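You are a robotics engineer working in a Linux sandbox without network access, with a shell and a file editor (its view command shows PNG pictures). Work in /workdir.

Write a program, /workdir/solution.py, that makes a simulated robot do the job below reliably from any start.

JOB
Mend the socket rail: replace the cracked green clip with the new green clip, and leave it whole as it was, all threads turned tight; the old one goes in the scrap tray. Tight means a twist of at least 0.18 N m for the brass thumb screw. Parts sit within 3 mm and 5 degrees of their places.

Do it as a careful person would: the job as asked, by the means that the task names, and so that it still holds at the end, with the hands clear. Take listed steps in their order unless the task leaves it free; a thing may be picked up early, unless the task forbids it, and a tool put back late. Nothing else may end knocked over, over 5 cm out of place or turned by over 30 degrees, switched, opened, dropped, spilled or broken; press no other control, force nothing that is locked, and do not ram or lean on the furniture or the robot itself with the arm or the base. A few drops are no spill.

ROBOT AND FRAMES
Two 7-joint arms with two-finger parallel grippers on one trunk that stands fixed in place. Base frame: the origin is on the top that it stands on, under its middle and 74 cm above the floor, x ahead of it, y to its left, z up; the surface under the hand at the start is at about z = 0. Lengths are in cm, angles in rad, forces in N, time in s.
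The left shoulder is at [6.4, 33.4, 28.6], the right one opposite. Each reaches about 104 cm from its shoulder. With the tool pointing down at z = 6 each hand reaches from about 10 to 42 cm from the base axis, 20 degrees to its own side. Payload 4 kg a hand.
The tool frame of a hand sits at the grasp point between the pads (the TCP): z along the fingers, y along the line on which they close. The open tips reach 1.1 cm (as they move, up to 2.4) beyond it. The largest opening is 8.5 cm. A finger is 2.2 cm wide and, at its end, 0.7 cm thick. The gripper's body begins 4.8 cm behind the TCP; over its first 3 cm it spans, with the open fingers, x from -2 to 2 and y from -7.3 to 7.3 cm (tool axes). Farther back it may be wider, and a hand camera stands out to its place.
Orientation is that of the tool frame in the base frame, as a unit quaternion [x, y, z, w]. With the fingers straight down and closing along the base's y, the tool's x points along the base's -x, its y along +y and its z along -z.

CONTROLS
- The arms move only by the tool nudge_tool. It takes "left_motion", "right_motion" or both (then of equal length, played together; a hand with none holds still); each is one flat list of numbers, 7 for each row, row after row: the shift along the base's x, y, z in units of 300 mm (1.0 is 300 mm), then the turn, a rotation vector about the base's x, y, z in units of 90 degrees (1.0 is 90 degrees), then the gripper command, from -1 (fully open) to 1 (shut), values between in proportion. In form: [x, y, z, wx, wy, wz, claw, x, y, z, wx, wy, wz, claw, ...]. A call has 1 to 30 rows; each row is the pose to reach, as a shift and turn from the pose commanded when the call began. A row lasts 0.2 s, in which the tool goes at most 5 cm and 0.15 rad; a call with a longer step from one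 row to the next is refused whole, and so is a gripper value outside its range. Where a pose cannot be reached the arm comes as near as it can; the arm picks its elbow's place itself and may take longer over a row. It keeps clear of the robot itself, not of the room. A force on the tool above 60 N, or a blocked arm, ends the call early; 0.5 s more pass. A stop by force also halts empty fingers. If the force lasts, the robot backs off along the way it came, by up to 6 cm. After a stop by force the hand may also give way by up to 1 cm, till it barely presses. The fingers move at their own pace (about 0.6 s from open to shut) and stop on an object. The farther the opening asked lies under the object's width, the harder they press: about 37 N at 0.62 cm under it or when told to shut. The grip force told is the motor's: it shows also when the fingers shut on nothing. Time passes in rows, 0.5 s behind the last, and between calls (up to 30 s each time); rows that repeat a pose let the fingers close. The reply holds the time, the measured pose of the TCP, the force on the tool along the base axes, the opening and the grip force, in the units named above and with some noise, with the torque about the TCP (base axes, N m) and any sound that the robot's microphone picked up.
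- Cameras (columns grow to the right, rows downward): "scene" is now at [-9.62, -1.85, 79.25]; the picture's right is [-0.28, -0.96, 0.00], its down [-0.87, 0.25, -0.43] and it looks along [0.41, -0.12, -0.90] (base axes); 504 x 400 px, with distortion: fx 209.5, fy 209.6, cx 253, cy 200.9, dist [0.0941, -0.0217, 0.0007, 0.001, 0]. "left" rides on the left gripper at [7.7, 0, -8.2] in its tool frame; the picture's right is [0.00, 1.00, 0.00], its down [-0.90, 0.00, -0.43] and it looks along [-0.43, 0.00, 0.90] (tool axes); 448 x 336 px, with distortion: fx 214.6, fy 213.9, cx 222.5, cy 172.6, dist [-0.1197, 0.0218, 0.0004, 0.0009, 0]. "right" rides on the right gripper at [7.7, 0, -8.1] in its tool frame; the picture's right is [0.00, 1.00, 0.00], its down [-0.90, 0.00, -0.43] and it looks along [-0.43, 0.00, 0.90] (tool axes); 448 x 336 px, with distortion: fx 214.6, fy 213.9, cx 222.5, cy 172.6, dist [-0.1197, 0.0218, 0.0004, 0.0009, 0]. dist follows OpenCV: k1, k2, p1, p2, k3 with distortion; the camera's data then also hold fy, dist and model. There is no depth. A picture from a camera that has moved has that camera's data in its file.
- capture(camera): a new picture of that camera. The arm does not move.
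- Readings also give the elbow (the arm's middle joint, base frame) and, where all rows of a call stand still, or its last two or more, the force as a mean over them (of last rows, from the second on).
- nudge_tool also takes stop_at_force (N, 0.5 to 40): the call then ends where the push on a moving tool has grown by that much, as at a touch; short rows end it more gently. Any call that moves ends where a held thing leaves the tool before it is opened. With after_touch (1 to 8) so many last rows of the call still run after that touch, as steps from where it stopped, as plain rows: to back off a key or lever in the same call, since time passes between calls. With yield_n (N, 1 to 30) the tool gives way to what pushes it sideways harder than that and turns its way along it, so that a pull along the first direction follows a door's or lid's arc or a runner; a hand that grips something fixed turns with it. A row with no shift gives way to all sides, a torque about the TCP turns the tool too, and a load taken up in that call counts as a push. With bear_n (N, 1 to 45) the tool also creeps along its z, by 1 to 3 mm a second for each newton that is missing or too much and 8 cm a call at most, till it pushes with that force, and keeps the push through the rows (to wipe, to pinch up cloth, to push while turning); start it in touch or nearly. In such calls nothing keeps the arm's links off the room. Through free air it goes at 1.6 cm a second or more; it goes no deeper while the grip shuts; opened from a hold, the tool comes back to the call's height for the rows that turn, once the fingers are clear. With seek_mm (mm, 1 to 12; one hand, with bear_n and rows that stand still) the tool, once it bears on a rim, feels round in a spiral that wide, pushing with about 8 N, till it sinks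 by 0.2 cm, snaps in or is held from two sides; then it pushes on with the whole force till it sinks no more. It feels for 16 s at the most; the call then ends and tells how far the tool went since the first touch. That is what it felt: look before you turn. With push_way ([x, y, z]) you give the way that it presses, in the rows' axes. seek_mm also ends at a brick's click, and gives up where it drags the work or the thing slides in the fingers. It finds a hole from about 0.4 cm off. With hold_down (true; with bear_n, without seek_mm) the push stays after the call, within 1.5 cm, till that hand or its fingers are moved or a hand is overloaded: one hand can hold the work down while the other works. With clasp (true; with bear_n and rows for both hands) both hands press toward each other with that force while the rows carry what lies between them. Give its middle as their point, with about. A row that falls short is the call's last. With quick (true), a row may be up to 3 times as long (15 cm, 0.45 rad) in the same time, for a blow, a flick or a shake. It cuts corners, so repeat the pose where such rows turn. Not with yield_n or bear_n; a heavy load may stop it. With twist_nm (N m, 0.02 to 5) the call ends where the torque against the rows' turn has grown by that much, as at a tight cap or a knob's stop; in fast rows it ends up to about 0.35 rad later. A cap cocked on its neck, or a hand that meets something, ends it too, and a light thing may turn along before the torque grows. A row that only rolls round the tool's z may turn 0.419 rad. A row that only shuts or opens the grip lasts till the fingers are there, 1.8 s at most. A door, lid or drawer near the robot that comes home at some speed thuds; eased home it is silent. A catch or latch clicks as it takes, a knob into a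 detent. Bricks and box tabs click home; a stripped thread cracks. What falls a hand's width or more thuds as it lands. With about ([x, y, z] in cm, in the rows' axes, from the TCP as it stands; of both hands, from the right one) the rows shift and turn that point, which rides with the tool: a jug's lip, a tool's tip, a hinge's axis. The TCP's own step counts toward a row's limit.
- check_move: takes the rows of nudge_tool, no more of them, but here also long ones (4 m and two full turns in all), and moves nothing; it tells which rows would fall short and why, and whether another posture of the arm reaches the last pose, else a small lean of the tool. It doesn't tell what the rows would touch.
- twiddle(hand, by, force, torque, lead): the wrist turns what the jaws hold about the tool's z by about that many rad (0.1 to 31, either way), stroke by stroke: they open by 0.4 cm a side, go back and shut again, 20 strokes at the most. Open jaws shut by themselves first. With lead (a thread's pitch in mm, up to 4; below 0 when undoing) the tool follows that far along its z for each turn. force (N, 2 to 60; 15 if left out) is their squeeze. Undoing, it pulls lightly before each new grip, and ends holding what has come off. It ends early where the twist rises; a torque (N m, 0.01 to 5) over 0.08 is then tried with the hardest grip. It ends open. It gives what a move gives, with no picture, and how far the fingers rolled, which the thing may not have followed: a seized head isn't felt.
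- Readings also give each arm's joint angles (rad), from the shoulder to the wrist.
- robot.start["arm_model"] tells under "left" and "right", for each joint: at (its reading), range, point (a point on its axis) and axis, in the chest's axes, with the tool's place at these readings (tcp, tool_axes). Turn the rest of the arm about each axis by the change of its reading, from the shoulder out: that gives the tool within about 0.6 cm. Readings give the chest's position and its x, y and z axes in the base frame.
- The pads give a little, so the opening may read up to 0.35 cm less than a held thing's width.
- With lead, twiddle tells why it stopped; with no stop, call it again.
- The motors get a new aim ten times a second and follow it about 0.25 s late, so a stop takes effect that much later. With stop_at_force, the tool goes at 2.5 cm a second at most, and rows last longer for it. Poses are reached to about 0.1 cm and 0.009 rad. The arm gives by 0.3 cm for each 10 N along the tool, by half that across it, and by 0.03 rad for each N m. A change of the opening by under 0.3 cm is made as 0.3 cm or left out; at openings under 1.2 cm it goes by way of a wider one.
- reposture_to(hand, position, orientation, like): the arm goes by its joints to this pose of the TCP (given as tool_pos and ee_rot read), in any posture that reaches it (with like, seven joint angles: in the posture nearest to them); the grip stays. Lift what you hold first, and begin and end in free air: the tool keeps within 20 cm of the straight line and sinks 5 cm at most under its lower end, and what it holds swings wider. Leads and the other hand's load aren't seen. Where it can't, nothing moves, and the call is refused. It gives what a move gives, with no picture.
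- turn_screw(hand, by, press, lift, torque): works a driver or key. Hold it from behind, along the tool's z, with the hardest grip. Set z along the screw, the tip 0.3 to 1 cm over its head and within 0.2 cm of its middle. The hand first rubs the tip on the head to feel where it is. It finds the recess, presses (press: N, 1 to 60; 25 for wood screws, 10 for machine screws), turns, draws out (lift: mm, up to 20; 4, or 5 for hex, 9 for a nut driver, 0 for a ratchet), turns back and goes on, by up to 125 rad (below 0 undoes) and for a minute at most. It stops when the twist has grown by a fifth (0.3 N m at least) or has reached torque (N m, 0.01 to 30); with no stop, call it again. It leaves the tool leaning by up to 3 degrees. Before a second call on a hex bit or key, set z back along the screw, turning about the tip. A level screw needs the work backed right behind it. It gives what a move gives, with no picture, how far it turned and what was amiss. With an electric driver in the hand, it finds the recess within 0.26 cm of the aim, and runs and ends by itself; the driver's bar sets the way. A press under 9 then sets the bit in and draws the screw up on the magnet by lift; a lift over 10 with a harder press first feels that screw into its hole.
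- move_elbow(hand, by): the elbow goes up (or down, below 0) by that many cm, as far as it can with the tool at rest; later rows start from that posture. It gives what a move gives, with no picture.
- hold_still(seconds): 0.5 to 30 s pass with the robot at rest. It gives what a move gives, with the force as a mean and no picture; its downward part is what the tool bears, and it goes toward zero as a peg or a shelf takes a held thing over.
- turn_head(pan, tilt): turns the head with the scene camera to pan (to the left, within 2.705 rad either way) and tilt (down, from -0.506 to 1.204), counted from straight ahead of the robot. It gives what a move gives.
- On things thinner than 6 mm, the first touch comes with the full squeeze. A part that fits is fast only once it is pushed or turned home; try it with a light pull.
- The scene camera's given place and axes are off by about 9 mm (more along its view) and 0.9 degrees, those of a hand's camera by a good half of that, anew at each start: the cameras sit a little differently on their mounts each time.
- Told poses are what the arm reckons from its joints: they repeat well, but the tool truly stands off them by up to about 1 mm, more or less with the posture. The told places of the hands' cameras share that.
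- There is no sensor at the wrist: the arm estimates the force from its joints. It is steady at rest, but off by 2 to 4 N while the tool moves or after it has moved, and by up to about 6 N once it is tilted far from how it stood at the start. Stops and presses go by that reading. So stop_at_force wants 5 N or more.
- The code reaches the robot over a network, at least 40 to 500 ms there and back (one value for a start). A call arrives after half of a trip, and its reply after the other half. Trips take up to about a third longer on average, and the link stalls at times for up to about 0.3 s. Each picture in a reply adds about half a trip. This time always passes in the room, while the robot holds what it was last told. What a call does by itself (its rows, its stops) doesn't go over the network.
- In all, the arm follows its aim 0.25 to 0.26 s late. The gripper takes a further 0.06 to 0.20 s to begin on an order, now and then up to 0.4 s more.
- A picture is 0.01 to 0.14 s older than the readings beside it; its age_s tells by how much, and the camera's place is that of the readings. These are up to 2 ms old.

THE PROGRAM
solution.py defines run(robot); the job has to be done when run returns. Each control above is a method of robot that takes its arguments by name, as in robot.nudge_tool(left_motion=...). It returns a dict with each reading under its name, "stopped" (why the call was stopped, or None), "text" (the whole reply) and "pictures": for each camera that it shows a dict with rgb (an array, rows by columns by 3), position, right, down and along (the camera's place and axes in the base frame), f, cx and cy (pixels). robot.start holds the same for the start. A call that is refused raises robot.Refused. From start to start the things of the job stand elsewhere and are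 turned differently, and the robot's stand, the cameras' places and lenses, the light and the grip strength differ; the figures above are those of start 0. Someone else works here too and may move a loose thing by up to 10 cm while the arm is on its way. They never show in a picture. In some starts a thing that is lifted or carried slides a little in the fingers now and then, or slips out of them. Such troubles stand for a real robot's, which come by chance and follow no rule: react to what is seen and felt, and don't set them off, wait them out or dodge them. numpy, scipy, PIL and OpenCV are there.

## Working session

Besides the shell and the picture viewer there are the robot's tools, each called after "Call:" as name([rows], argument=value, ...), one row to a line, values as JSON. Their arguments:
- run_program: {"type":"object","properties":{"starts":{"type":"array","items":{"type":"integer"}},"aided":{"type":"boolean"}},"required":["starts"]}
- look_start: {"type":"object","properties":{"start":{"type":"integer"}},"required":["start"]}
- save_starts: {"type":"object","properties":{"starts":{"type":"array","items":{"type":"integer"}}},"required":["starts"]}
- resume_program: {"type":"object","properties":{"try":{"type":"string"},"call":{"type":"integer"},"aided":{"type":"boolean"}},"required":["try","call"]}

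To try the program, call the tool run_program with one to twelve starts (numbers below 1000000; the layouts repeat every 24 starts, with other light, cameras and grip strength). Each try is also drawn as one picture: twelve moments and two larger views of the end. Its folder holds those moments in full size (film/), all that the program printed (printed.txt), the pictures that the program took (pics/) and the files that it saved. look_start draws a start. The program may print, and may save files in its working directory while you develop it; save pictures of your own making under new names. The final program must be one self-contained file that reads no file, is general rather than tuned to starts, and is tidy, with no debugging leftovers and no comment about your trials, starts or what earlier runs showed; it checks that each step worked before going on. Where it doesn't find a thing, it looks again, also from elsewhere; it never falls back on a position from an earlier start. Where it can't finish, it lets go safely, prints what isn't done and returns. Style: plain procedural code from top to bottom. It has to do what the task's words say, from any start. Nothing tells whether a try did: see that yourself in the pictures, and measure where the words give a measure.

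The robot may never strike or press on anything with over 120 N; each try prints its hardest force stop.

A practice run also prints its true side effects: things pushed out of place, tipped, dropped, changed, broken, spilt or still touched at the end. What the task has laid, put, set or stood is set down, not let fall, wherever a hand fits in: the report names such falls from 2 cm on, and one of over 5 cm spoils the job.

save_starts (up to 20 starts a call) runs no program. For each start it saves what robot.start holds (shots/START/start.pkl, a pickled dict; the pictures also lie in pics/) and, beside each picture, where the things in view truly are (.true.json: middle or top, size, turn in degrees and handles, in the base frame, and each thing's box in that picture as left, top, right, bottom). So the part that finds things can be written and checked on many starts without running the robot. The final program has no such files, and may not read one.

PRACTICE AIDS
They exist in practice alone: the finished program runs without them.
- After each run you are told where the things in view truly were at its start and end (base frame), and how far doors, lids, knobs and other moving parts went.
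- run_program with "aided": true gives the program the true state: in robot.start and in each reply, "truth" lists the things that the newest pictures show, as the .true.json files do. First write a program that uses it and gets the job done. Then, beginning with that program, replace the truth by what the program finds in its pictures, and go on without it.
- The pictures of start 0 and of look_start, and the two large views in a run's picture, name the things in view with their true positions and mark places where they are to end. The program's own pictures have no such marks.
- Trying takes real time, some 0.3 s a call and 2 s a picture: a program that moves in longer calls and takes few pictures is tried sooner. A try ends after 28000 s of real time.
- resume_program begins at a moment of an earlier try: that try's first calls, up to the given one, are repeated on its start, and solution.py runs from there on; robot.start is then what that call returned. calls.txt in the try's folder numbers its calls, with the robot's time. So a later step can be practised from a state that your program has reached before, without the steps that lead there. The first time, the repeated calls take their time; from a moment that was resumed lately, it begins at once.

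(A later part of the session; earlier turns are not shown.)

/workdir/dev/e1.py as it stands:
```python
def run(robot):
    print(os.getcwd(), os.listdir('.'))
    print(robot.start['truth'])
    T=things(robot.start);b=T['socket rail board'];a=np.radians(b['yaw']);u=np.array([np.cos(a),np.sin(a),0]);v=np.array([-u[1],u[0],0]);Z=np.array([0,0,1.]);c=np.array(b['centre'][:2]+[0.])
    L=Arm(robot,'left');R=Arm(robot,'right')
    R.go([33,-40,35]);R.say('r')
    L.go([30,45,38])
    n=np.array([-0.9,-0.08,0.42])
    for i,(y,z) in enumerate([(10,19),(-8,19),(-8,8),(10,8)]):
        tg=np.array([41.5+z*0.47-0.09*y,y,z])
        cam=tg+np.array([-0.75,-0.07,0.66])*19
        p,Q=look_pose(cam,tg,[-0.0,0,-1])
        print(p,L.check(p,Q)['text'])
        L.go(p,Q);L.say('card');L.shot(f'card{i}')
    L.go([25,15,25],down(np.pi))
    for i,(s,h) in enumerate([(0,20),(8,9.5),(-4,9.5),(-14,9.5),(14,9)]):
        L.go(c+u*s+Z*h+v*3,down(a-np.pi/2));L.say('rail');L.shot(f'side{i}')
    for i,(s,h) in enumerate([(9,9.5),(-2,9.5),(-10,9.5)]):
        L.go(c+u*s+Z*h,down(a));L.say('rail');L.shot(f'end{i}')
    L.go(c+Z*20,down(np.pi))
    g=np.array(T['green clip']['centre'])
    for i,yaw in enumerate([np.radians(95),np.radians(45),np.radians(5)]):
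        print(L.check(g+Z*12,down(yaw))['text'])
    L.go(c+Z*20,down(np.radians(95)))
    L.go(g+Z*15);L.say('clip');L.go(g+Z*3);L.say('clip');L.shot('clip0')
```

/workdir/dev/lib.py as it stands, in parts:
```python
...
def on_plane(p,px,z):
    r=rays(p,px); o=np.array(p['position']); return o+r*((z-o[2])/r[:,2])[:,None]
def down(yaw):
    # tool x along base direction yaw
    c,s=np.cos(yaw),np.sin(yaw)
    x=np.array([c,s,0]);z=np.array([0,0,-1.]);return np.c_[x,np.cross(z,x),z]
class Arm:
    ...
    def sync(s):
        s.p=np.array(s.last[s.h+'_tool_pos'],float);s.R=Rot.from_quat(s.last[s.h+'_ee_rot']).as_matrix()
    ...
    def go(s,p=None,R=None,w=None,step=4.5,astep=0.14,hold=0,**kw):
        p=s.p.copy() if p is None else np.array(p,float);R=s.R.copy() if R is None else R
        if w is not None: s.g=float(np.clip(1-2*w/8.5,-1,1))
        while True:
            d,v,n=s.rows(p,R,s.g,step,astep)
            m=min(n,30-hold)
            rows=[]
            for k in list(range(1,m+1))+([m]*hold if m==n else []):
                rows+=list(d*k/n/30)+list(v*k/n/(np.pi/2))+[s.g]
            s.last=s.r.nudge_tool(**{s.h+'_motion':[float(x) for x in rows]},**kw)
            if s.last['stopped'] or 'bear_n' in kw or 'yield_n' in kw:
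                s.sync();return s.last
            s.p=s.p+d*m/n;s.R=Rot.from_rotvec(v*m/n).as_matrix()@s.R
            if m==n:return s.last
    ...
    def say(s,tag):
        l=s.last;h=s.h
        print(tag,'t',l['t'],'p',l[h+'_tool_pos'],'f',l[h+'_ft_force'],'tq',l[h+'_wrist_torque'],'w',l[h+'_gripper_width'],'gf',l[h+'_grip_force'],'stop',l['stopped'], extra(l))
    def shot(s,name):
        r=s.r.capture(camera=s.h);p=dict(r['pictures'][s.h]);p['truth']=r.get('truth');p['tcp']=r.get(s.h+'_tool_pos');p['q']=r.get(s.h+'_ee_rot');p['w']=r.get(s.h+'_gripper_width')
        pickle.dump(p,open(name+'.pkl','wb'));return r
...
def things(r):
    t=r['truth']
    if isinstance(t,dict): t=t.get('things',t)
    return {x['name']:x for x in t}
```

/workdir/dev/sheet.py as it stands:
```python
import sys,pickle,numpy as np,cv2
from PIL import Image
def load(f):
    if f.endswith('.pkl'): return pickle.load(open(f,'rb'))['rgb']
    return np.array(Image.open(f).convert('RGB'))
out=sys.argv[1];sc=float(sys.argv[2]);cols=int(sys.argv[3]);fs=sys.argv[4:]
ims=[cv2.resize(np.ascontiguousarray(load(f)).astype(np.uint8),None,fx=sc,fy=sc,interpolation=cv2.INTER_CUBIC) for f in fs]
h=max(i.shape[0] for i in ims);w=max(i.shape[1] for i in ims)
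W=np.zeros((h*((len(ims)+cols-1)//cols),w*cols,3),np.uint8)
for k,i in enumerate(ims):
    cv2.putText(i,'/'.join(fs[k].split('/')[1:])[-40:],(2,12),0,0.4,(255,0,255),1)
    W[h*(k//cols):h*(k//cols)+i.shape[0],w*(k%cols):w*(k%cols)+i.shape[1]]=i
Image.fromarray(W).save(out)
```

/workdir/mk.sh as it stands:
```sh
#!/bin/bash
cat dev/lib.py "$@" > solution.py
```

View /workdir/pics/a.png

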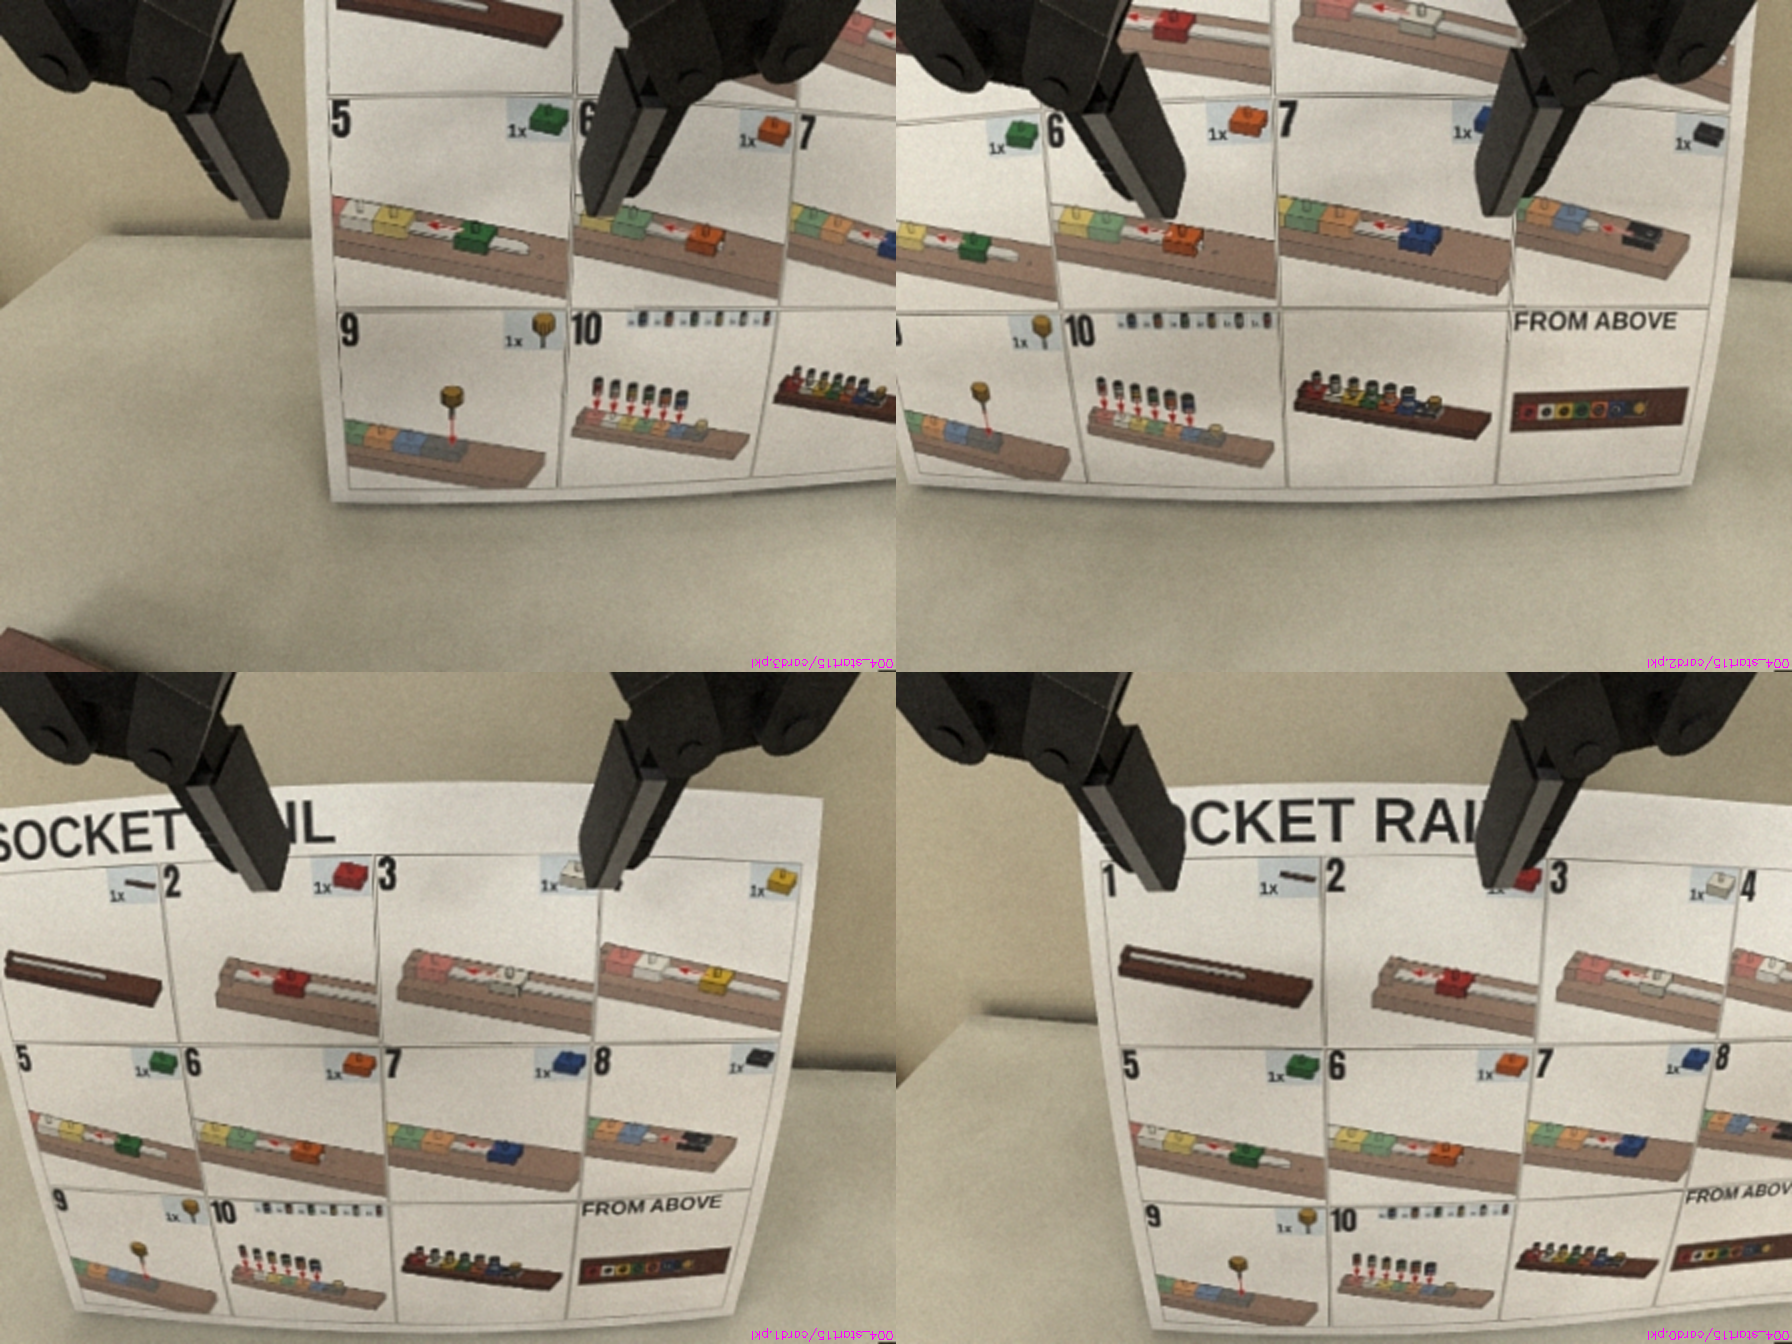

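View /workdir/pics/b.png

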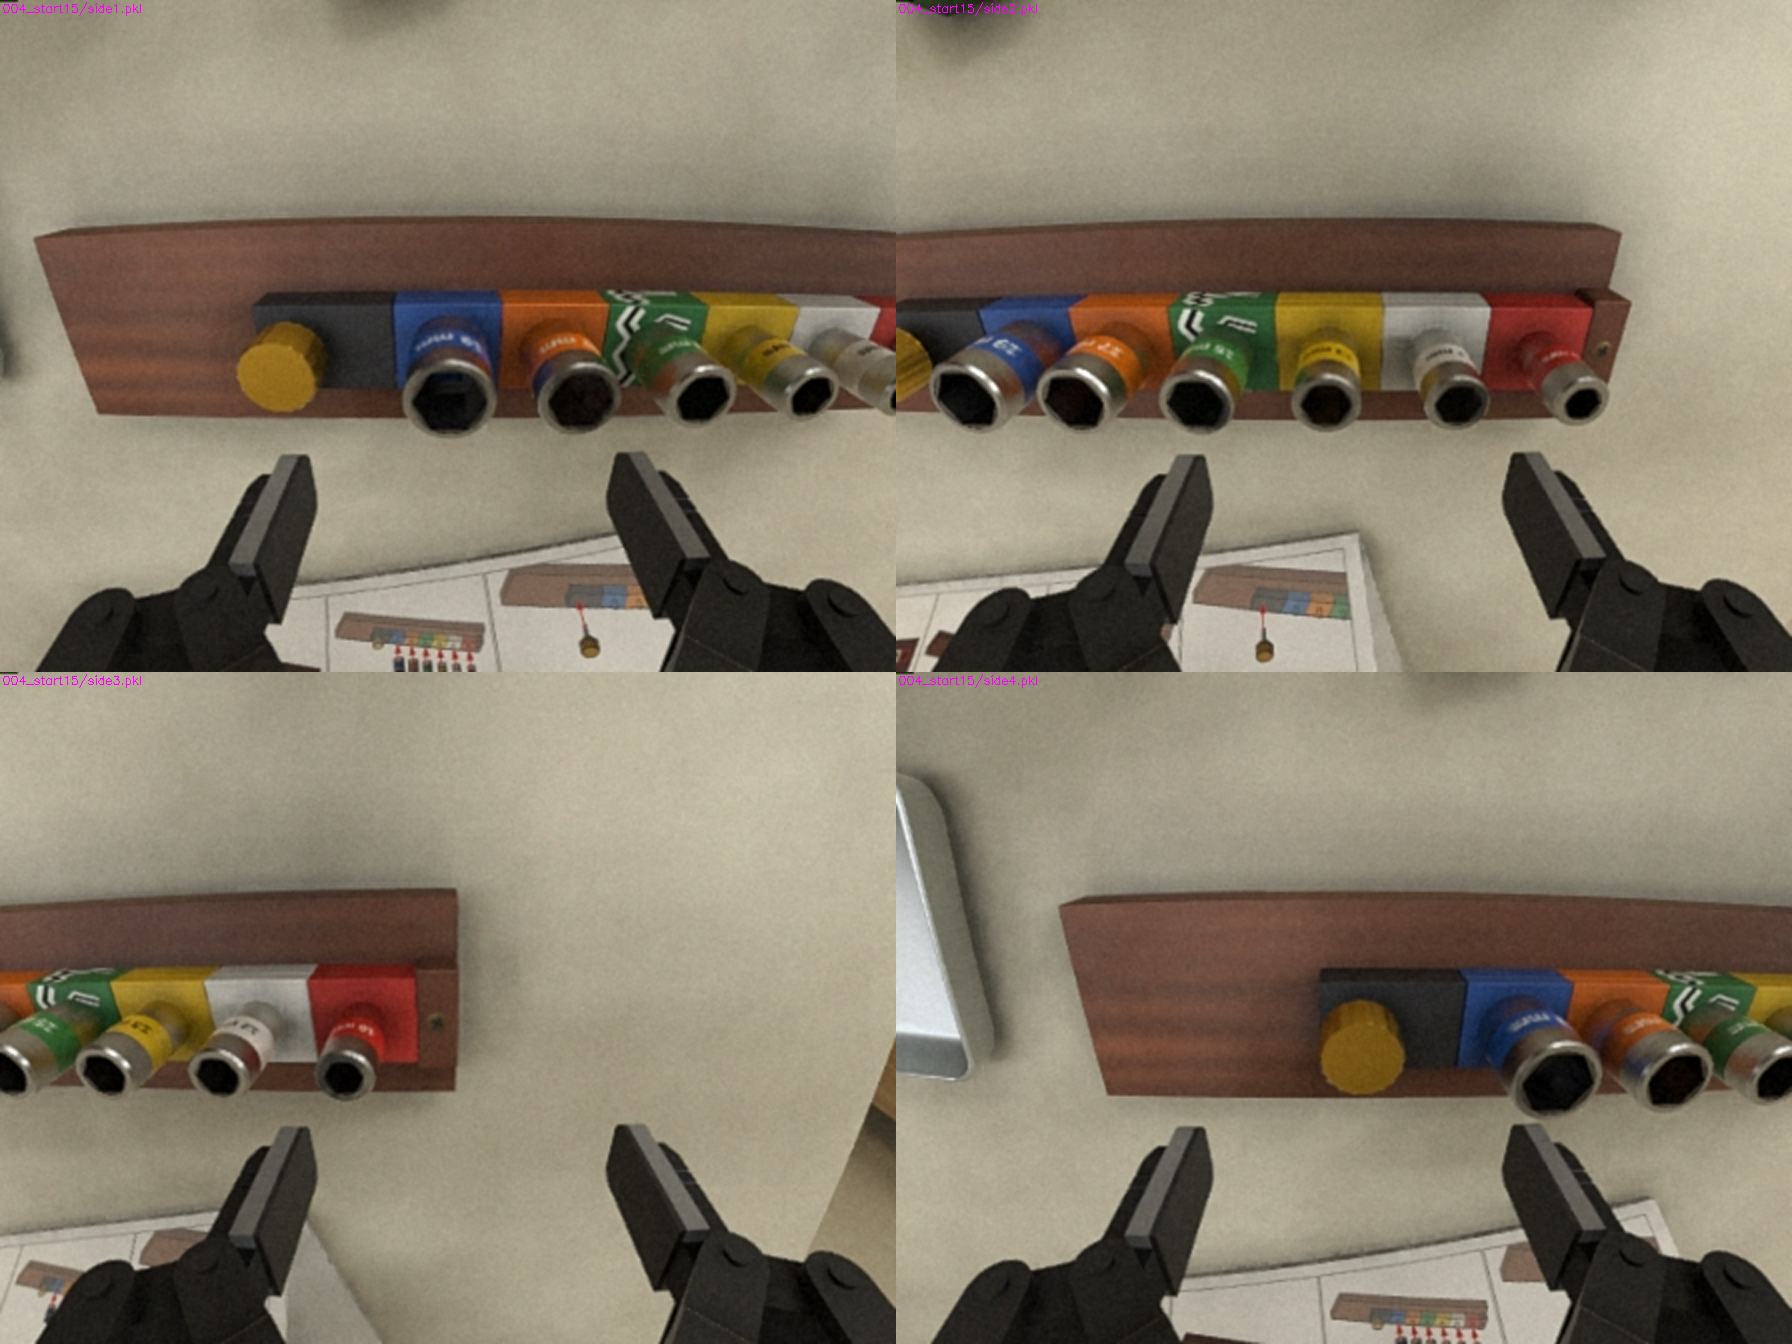

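View /workdir/pics/c.png

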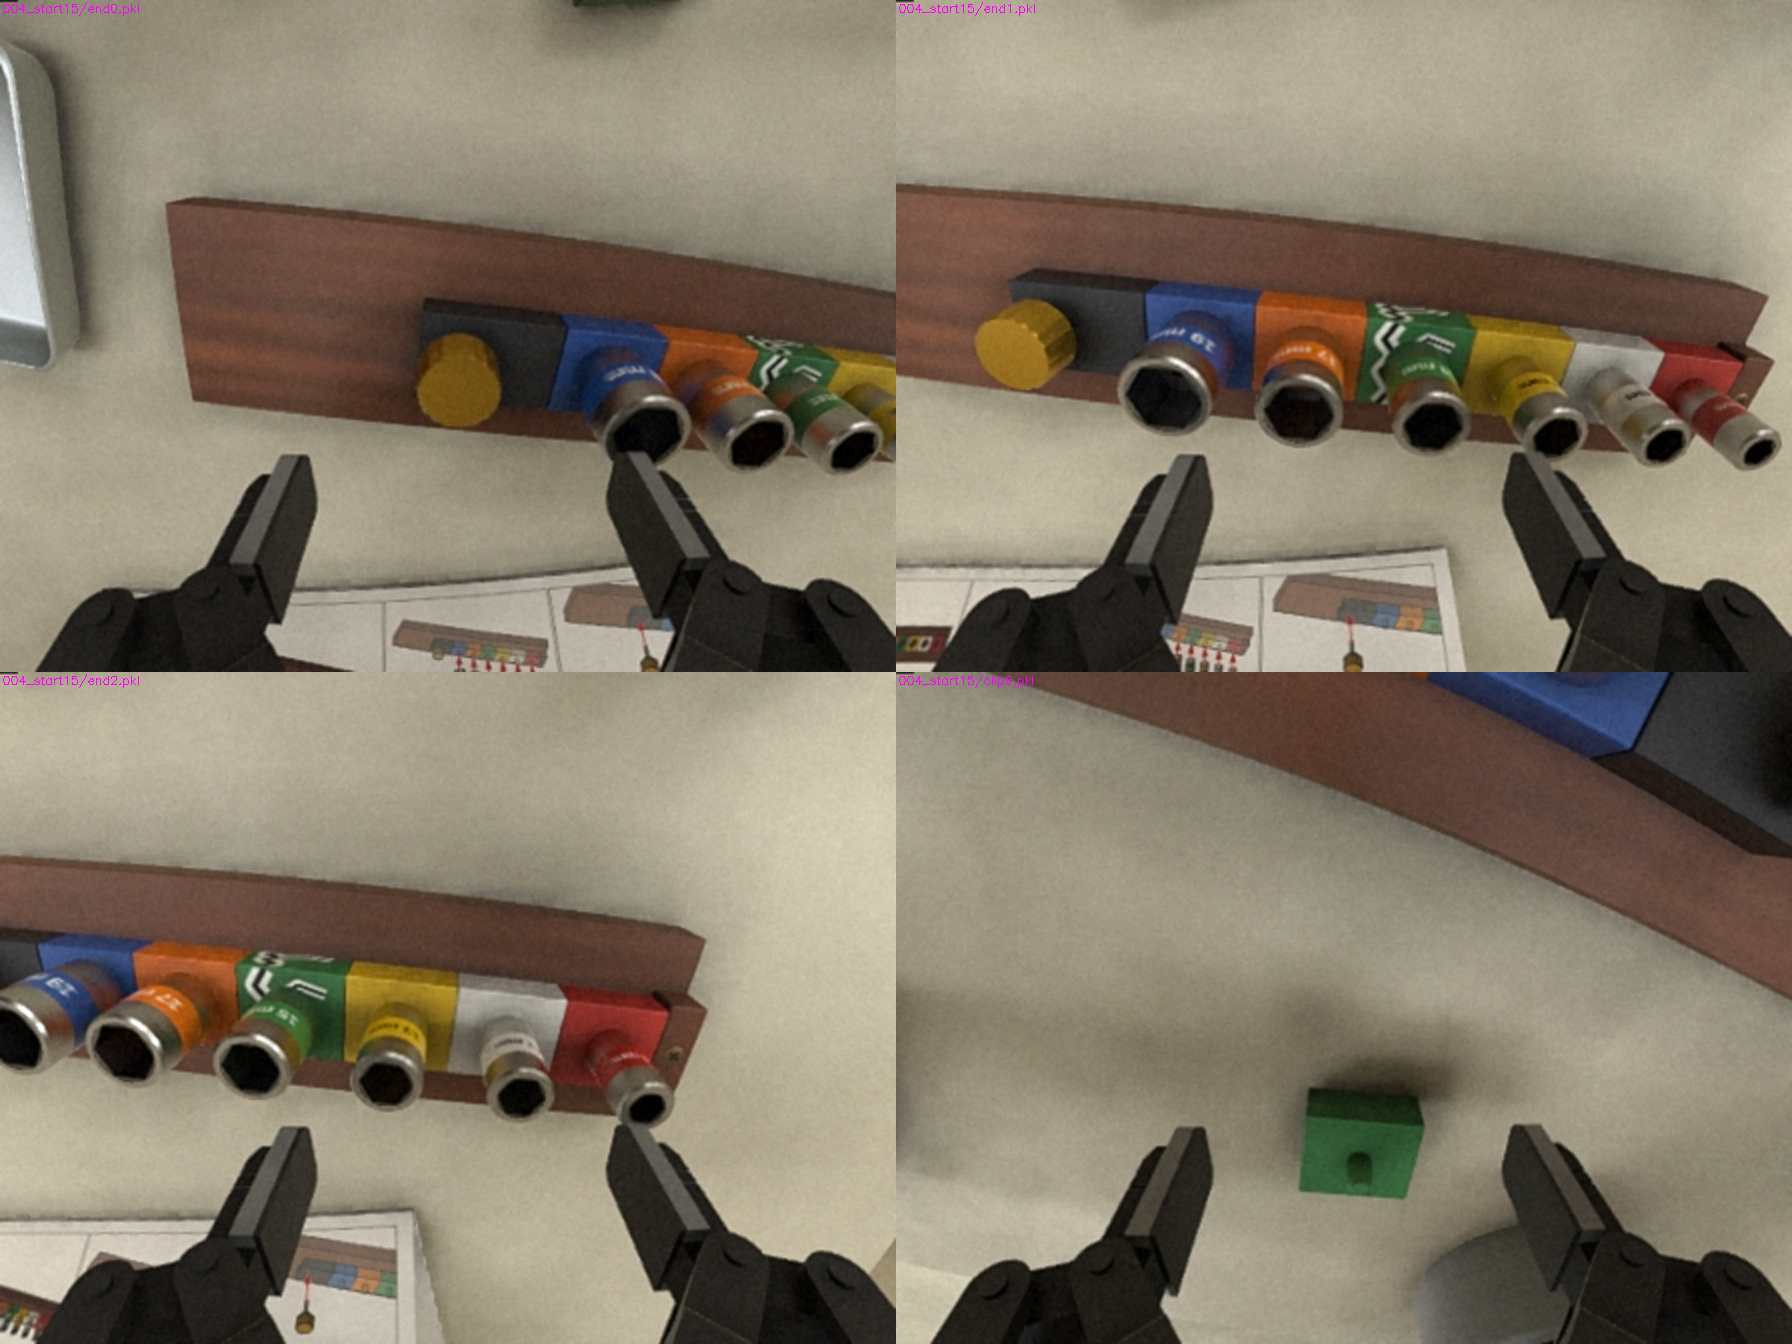

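```bash
cd /workdir; cat > dev/reach.py <<'E'
import json,pickle,glob,sys
sys.path.insert(0,'dev')
from lib import *
tray=[(321,154),(742-504,128),(1255-1008,114),(1775-1512,227),(243,533-400),(820-504,664-400),(1286-1008,520-400),(1785-1512,510-400),(301,1031-800),(781-504,1079-800),(1322-1008,911-800),(1809-1512,939-800),
(275,168),(760-504,214),(1326-1008,270),(1835-1512,225),(301,664-400),(828-504,517-400),(1322-1008,641-400),(1822-1512,525-400),(175,931-800),(723-504,914-800),(1253-1008,918-800),(1707-1512,934-800)]
out=[]
for s in range(24):
    T={t['name']:t for t in json.load(open(f'shots/{s}/pics/000_scene.true.json'))['things']}
    d=pickle.load(open(f'shots/{s}/start.pkl','rb'))
    b=T['socket rail board'];a=np.radians(b['yaw']);u=np.array([np.cos(a),np.sin(a)]);v=np.array([-u[1],u[0]]);c=np.array(b['centre'][:2])
    tr=on_plane(d['pictures']['scene'],[tray[s]],2)[0,:2]
    pts=[c-4.7*u,c+2.9*u,c+8.5*u,c+13*u,np.array(T['green clip']['centre'][:2]),tr]
    print(s,'L',[round(float(np.linalg.norm(p-[6,33]))) for p in pts],'R',[round(float(np.linalg.norm(p-[6,-33]))) for p in pts],'tray',tr.round(1),'uv',round((tr-c)@u,1),round((tr-c)@v,1),'clip',pts[4],T['green clip']['yaw'])
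    out.append(dict(c=c,yaw=a,clip=pts[4],clipyaw=np.radians(T['green clip']['yaw']),tray=tr))
pickle.dump(out,open('dev/layouts.pkl','wb'))
E
python3 dev/reach.py
```

```text
0 L [48, 55, 61, 65, 52, 87] R [23, 19, 18, 18, 18, 36] tray [ 39.2 -47.7] uv 34.7 9.3 clip [ -3.  -17.8] -61.0
1 L [60, 67, 73, 77, 48, 98] R [27, 30, 33, 35, 18, 48] tray [ 48.4 -55.5] uv 32.8 -6.5 clip [  2.4 -15.3] -12.0
2 L [62, 69, 75, 79, 47, 98] R [24, 28, 32, 36, 19, 50] tray [ 50.9 -54.6] uv 31.6 -6.3 clip [  6.7 -13.7] -65.0
3 L [41, 38, 36, 35, 46, 18] R [79, 72, 66, 62, 98, 53] tray [17.3 19.3] uv 22.7 -19.1 clip [46.  56.2] -147.0
4 L [50, 56, 61, 65, 53, 97] R [19, 18, 19, 22, 16, 47] tray [ 48.  -54.7] uv 46.4 -4.4 clip [ -2.1 -19.3] 4.0
5 L [22, 22, 25, 27, 19, 47] R [66, 59, 53, 49, 85, 22] tray [ 15.4 -13.4] uv 40.0 -2.8 clip [ 4.7 51.5] -81.0
6 L [59, 66, 71, 76, 46, 98] R [21, 24, 28, 31, 20, 46] tray [ 44.9 -56.8] uv 33.4 -8.7 clip [  7.1 -12.9] -8.0
7 L [61, 66, 71, 74, 53, 97] R [26, 33, 38, 42, 18, 47] tray [ 48.6 -53.8] uv 21.1 -24.3 clip [ -5.1 -19.1] -28.0
8 L [27, 24, 24, 25, 11, 45] R [81, 74, 69, 64, 77, 23] tray [ 14.9 -11.5] uv 51.3 -15.1 clip [ 5.9 43.8] -110.0
9 L [41, 36, 33, 31, 33, 19] R [82, 74, 69, 64, 86, 51] tray [15.4 16.7] uv 31.3 -11.1 clip [35.7 48.2] -137.0
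10 L [62, 68, 73, 76, 53, 98] R [22, 28, 32, 36, 14, 49] tray [ 49.1 -55.6] uv 29.3 -15.1 clip [  1.9 -19.6] -38.0
11 L [52, 60, 65, 70, 52, 89] R [28, 27, 27, 28, 21, 40] tray [ 42.8 -47.6] uv 31.9 0.5 clip [ -8.  -17.2] -72.0
12 L [59, 67, 72, 77, 42, 99] R [23, 23, 24, 26, 24, 49] tray [ 48.9 -56.5] uv 34.0 13.4 clip [ 6.4 -9. ] -67.0
13 L [32, 28, 27, 27, 20, 24] R [74, 67, 61, 57, 78, 44] tray [14.4 10.1] uv 27.7 -8.2 clip [22.6 43.7] -90.0
14 L [24, 25, 27, 29, 26, 45] R [61, 54, 48, 44, 88, 24] tray [ 16.3 -11.1] uv 32.4 4.1 clip [21.2 53.5] -68.0
15 L [24, 29, 33, 37, 23, 51] R [53, 46, 40, 36, 43, 19] tray [ 16.7 -17. ] uv 30.1 -2.4 clip [ 8.5 10. ] -85.0
16 L [39, 34, 31, 28, 33, 19] R [81, 74, 68, 64, 89, 51] tray [16.5 17.3] uv 29.8 -7.0 clip [33.6 51.3] -142.0
17 L [61, 65, 68, 71, 45, 99] R [19, 25, 30, 34, 23, 49] tray [ 48.8 -56.1] uv 27.8 -23.9 clip [ -1.3 -11.5] -32.0
18 L [22, 21, 22, 24, 24, 49] R [66, 58, 53, 48, 85, 21] tray [ 16.1 -14.5] uv 38.9 10.7 clip [21.9 50.8] -64.0
19 L [64, 70, 75, 79, 49, 99] R [13, 19, 24, 28, 21, 49] tray [ 49.6 -55.9] uv 35.6 0.3 clip [ -3.5 -14.6] -69.0
20 L [63, 70, 74, 78, 57, 94] R [14, 20, 24, 28, 15, 47] tray [ 48.9 -51.1] uv 31.9 2.2 clip [ -5.1 -23. ] -24.0
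21 L [59, 65, 70, 73, 42, 95] R [17, 22, 26, 30, 24, 44] tray [ 44.5 -53.3] uv 30.8 -11.7 clip [ 3.4 -9.3] -35.0
22 L [62, 67, 71, 74, 58, 99] R [20, 27, 32, 36, 9, 50] tray [ 51.  -55.2] uv 29.1 -19.6 clip [  1.1 -25.1] -32.0
23 L [58, 66, 71, 75, 62, 99] R [26, 28, 31, 34, 10, 50] tray [ 50.1 -55.5] uv 36.0 -4.2 clip [ -3.2 -28. ] -19.0
```

```bash
cd /workdir; python3 - <<'E'
s=open('dev/lib.py').read()
s=s.replace("if s.last['stopped'] or 'bear_n'","if s.last['stopped'] or 'out of reach' in s.last['text'] or 'bear_n'")
s+='''
Z=np.array([0,0,1.])
def frame(T):
    b=T['socket rail board'];S={'red clip':-16.1,'white clip':-12.3,'yellow clip':-8.5,'cracked green clip':-4.67,'orange clip':-0.87,'blue clip':2.95,'end stop':7.4,'brass thumb screw':8.5,'socket rail board':0}
    a=np.radians(b['yaw']);u=np.array([np.cos(a),np.sin(a)]);c=np.array(b['centre'][:2])
    P=[(s,T[n]['centre'][:2]) for n,s in S.items() if n in T and np.linalg.norm(c+u*s-T[n]['centre'][:2])<0.25]
    A=np.array([[1,s] for s,_ in P]);X=np.linalg.lstsq(A,np.array([p for _,p in P]),rcond=None)[0]
    a=np.arctan2(X[1,1],X[1,0]);u=np.array([np.cos(a),np.sin(a),0]);v=np.array([-u[1],u[0],0])
    return np.r_[X[0],0],a,u,v
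def tell(r,c,u,v,names=None):
    for n,t in things(r).items():
        if names and not any(k in n for k in names):continue
        p=np.array(t['centre'])-c;print('   ',n,round(p@u,2),round(p@v,2),'z',t['foot_top_z'],'yaw',t['yaw'],'tilt',t['tilt'])
'''
open('dev/lib.py','w').write(s)
E
cat > dev/e2.py <<'E'
def run(robot):
    T=things(robot.start);c,a,u,v=frame(T);print(c,a)
    L=Arm(robot,'left');R=Arm(robot,'right')
    R.go(R.p+Z*8);R.go([30,-20,38]);R.say('r')
    L.go(c+u*8.5+Z*25,down(a));L.say('over');print(L.last['left_joint angles'])
    L.go(c+u*8.5+Z*12,w=4);L.shot('s0')
    L.go(c+u*8.5+Z*12,down(a+2.0));L.say('over');print(L.last['left_joint angles']);L.shot('s1')
    L.go(c+u*8.5+Z*6.6,step=2);L.say('at');L.shot('s2')
    for k in range(8):
        L.last=robot.twiddle(hand='left',by=-6.3,force=30,lead=-1.0,torque=0.6) if k==0 else robot.twiddle(hand='left',by=-6.3,force=15,lead=-1.0)
        L.sync();L.say('tw');r=L.shot(f't{k}');tell(r,c,u,v,['screw','stop','board'])
        if L.last['left_grip_force']>3:break
E
./mk.sh dev/e2.py
```

```text
(no output)
```

Call:
run_program(starts=[9], aided=true)

```text
start 9: the program ran to its end; ended at 231 s after 21 calls; force stops 0; side effects: sr screw is still touched; picture: runs/005_start9/film.png
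truly, at the start (base frame, cm): socket rail board middle [43.7, 34.0, 1.9], turned -129.0 degrees; red clip middle [53.9, 46.5, 3.6], turned -129.0 degrees; red-banded socket middle [53.9, 46.5, 5.6], turned -129.0 degrees; white clip middle [51.5, 43.5, 3.6], turned -129.0 degrees; white-banded socket middle [51.5, 43.5, 5.6], turned -129.0 degrees; yellow clip middle [49.1, 40.6, 3.6], turned -129.0 degrees; yellow-banded socket middle [49.1, 40.6, 5.6], turned -129.0 degrees; green clip middle [35.7, 48.2, 1.4], turned -137.0 degrees; green-banded socket middle [46.7, 37.6, 5.6], turned -129.0 degrees; orange clip middle [44.3, 34.7, 3.6], turned -129.0 degrees; orange-banded socket middle [44.3, 34.7, 5.6], turned -129.0 degrees; blue clip middle [41.8, 31.7, 3.6], turned -129.0 degrees; blue-banded socket middle [41.8, 31.7, 5.6], turned -129.0 degrees; end stop middle [39.0, 28.3, 3.0], turned -129.0 degrees; brass thumb screw middle [38.3, 27.4, 3.8], turned -129.0 degrees; cracked green clip middle [46.7, 37.6, 3.6], turned -129.0 degrees
truly, at the end (base frame, cm): socket rail board middle [43.5, 34.1, 1.9], turned -130.0 degrees; red clip middle [53.9, 46.5, 3.6], turned -130.0 degrees; red-banded socket middle [53.9, 46.5, 5.6], turned -130.0 degrees; white clip middle [51.4, 43.5, 3.6], turned -130.0 degrees; white-banded socket middle [51.4, 43.5, 5.6], turned -130.0 degrees; yellow-banded socket middle [49.0, 40.6, 5.6], turned -130.0 degrees; green clip middle [35.7, 48.2, 1.4], turned -137.0 degrees; green-banded socket middle [46.6, 37.7, 5.6], turned -130.0 degrees; orange-banded socket middle [44.1, 34.8, 5.6], turned -130.0 degrees; blue clip middle [41.7, 31.8, 3.6], turned -130.0 degrees; blue-banded socket middle [41.7, 31.8, 5.6], turned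 -130.0 degrees; end stop middle [38.7, 28.5, 3.0], turned -131.0 degrees; brass thumb screw middle [38.0, 27.6, 4.8], turned 23.0 degrees; scrap tray top [17.2, 15.9, 0.4], turned 134.0 degrees; socket rail leaflet middle [43.9, 3.8, 13.3], turned -135.0 degrees; scrap tray middle [17.2, 15.9, 1.3], turned 134.0 degrees
5] w 3.95 gf 0.1 stop None ['left hand out of reach, approached as far as the arm can: row 4 (row 4: joint 6, 7 at its end (1 is at the shoulder); short by 0.1 cm and 0.14 rad)', "left joints allow a turn about the tool's z of: [6.283, 0.0]"]
[0.937, 1.55, 2.192, 2.19, -1.159, 2.049, -3.06]
at t 12.2 p [38.15, 27.56, 6.65] f [-0.5, -0.6, 0.3] tq [0.11, -0.02, 0.12] w 3.95 gf 0.1 stop None ["left joints allow a turn about the tool's z of: [6.283, 0.0]"]
tw t 61.8 p [38.17, 27.58, 6.82] f [-0.5, 0.4, -1.1] tq [-0.07, -0.13, -0.06] w 3.87 gf 0.0 stop None ['fingers rolled: -6.301', 'strokes: 4']
    socket rail board -0.01 -0.14 z [0.0, 3.8] yaw -130.0 tilt 0
    end stop 7.46 -0.1 z [2.2, 3.8] yaw -130.0 tilt 0
    brass thumb screw 8.52 -0.14 z [1.7, 6.1] yaw -128.0 tilt 0
tw t 101.3 p [38.15, 27.59, 6.92] f [-0.5, 1.1, 0.4] tq [-0.17, 0.0, 0.15] w 3.87 gf 0.0 stop None ['fingers rolled: -6.301', 'strokes: 4']
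    socket rail board -0.01 -0.14 z [0.0, 3.8] yaw -130.0 tilt 0
    end stop 7.46 -0.1 z [2.2, 3.8] yaw -130.0 tilt 0
    brass thumb screw 8.52 -0.14 z [1.8, 6.2] yaw -127.0 tilt 0
tw t 140.7 p [38.12, 27.64, 7.08] f [-3.3, 0.1, -0.1] tq [0.03, -0.31, -0.02] w 3.87 gf 0.0 stop None ['fingers rolled: -6.301', 'strokes: 4']
    socket rail board -0.01 -0.14 z [0.0, 3.8] yaw -130.0 tilt 0
    end stop 7.38 -0.17 z [2.2, 3.8] yaw -130.0 tilt 0
    brass thumb screw 8.44 -0.2 z [1.9, 6.3] yaw -124.0 tilt 0
tw t 181.0 p [38.07, 27.71, 7.21] f [1.4, 0.4, -0.9] tq [0.05, 0.28, -0.05] w 3.95 gf 0.0 stop None ['fingers rolled: -6.301', 'strokes: 4']
    socket rail board 0.05 -0.22 z [0.0, 3.8] yaw -130.0 tilt 0
    end stop 7.44 -0.24 z [2.2, 3.8] yaw -130.0 tilt 0
    brass thumb screw 8.5 -0.28 z [2.0, 6.4] yaw -119.0 tilt 0
tw t 221.1 p [38.07, 27.63, 7.42] f [-0.9, -0.2, 0.7] tq [0.05, -0.14, 0.16] w 3.85 gf 0.1 stop None ['fingers rolled: -6.301', 'strokes: 4']
    socket rail board 0.05 -0.22 z [0.0, 3.8] yaw -130.0 tilt 0
    end stop 7.44 -0.24 z [2.2, 3.8] yaw -130.0 tilt 0
    brass thumb screw 8.5 -0.28 z [2.1, 6.5] yaw -117.0 tilt 0
tw t 230.2 p [38.11, 27.63, 7.94] f [-0.1, 1.1, -0.7] tq [-0.08, -0.02, 0.0] w 2.55 gf 37.1 stop it has come off its thread and is still held ['fingers rolled: -2.443', 'strokes: 2', 'stopped: it has come off its thread and is still held']
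    socket rail board 0.05 -0.22 z [0.0, 3.8] yaw -130.0 tilt 0
    end stop 7.43 -0.38 z [2.2, 3.8] yaw -131.0 tilt 0
    brass thumb screw 8.57 -0.35 z [2.5, 7.1] yaw 23.0 tilt 4
```

```bash
cd /workdir; cat $(ls -d runs/*/ | tail -1)printed.txt
```

```text
[43.70329884 34.00268478  0.        ] -2.2570943347027175
r t 3.6 p [30.04, -19.97, 38.07] f [0.3, -0.5, -1.2] tq [0.1, 0.2, -0.06] w 8.53 gf 0.2 stop None ["right joints allow a turn about the tool's z of: [5.76, -0.349]"]
over t 7.0 p [38.34, 27.43, 25.03] f [-1.4, 1.2, 0.8] tq [0.06, -0.14, 0.1] w 8.53 gf 0.0 stop None ["left joints allow a turn about the tool's z of: [6.283, -0.175]"]
[1.19, 0.932, 2.032, 1.96, -0.812, 1.67, -3.063]
over t 10.6 p [38.26, 27.51, 11.98] f [-0.5, -0.1, 1.0] tq [-0.01, -0.2, 0.05] w 3.95 gf 0.1 stop None ['left hand out of reach, approached as far as the arm can: row 4 (row 4: joint 6, 7 at its end (1 is at the shoulder); short by 0.1 cm and 0.14 rad)', "left joints allow a turn about the tool's z of: [6.283, 0.0]"]
[0.937, 1.55, 2.192, 2.19, -1.159, 2.049, -3.06]
at t 12.2 p [38.15, 27.56, 6.65] f [-0.5, -0.6, 0.3] tq [0.11, -0.02, 0.12] w 3.95 gf 0.1 stop None ["left joints allow a turn about the tool's z of: [6.283, 0.0]"]
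tw t 61.8 p [38.17, 27.58, 6.82] f [-0.5, 0.4, -1.1] tq [-0.07, -0.13, -0.06] w 3.87 gf 0.0 stop None ['fingers rolled: -6.301', 'strokes: 4']
    socket rail board -0.01 -0.14 z [0.0, 3.8] yaw -130.0 tilt 0
    end stop 7.46 -0.1 z [2.2, 3.8] yaw -130.0 tilt 0
    brass thumb screw 8.52 -0.14 z [1.7, 6.1] yaw -128.0 tilt 0
tw t 101.3 p [38.15, 27.59, 6.92] f [-0.5, 1.1, 0.4] tq [-0.17, 0.0, 0.15] w 3.87 gf 0.0 stop None ['fingers rolled: -6.301', 'strokes: 4']
    socket rail board -0.01 -0.14 z [0.0, 3.8] yaw -130.0 tilt 0
    end stop 7.46 -0.1 z [2.2, 3.8] yaw -130.0 tilt 0
    brass thumb screw 8.52 -0.14 z [1.8, 6.2] yaw -127.0 tilt 0
tw t 140.7 p [38.12, 27.64, 7.08] f [-3.3, 0.1, -0.1] tq [0.03, -0.31, -0.02] w 3.87 gf 0.0 stop None ['fingers rolled: -6.301', 'strokes: 4']
    socket rail board -0.01 -0.14 z [0.0, 3.8] yaw -130.0 tilt 0
    end stop 7.38 -0.17 z [2.2, 3.8] yaw -130.0 tilt 0
    brass thumb screw 8.44 -0.2 z [1.9, 6.3] yaw -124.0 tilt 0
tw t 181.0 p [38.07, 27.71, 7.21] f [1.4, 0.4, -0.9] tq [0.05, 0.28, -0.05] w 3.95 gf 0.0 stop None ['fingers rolled: -6.301', 'strokes: 4']
    socket rail board 0.05 -0.22 z [0.0, 3.8] yaw -130.0 tilt 0
    end stop 7.44 -0.24 z [2.2, 3.8] yaw -130.0 tilt 0
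    brass thumb screw 8.5 -0.28 z [2.0, 6.4] yaw -119.0 tilt 0
tw t 221.1 p [38.07, 27.63, 7.42] f [-0.9, -0.2, 0.7] tq [0.05, -0.14, 0.16] w 3.85 gf 0.1 stop None ['fingers rolled: -6.301', 'strokes: 4']
    socket rail board 0.05 -0.22 z [0.0, 3.8] yaw -130.0 tilt 0
    end stop 7.44 -0.24 z [2.2, 3.8] yaw -130.0 tilt 0
    brass thumb screw 8.5 -0.28 z [2.1, 6.5] yaw -117.0 tilt 0
tw t 230.2 p [38.11, 27.63, 7.94] f [-0.1, 1.1, -0.7] tq [-0.08, -0.02, 0.0] w 2.55 gf 37.1 stop it has come off its thread and is still held ['fingers rolled: -2.443', 'strokes: 2', 'stopped: it has come off its thread and is still held']
    socket rail board 0.05 -0.22 z [0.0, 3.8] yaw -130.0 tilt 0
    end stop 7.43 -0.38 z [2.2, 3.8] yaw -131.0 tilt 0
    brass thumb screw 8.57 -0.35 z [2.5, 7.1] yaw 23.0 tilt 4
```

```bash
cd /workdir; r=runs/005_start9; cat $r/calls.txt; python3 dev/sheet.py pics/a.png 2 2 $r/s0.pkl $r/s2.pkl $r/t4.pkl $r/t5.pkl
```

```text
1 1.0 s nudge_tool
2 3.6 s nudge_tool
3 7.0 s nudge_tool
4 8.7 s nudge_tool
5 8.9 s capture
6 10.6 s nudge_tool
7 10.8 s capture
8 12.2 s nudge_tool
9 12.4 s capture
10 61.8 s twiddle
11 62.0 s capture
12 101.3 s twiddle
13 101.4 s capture
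14 140.7 s twiddle
15 140.8 s capture
16 181.0 s twiddle
17 181.1 s capture
18 221.1 s twiddle
19 221.2 s capture
20 230.2 s twiddle
21 230.3 s capture
```

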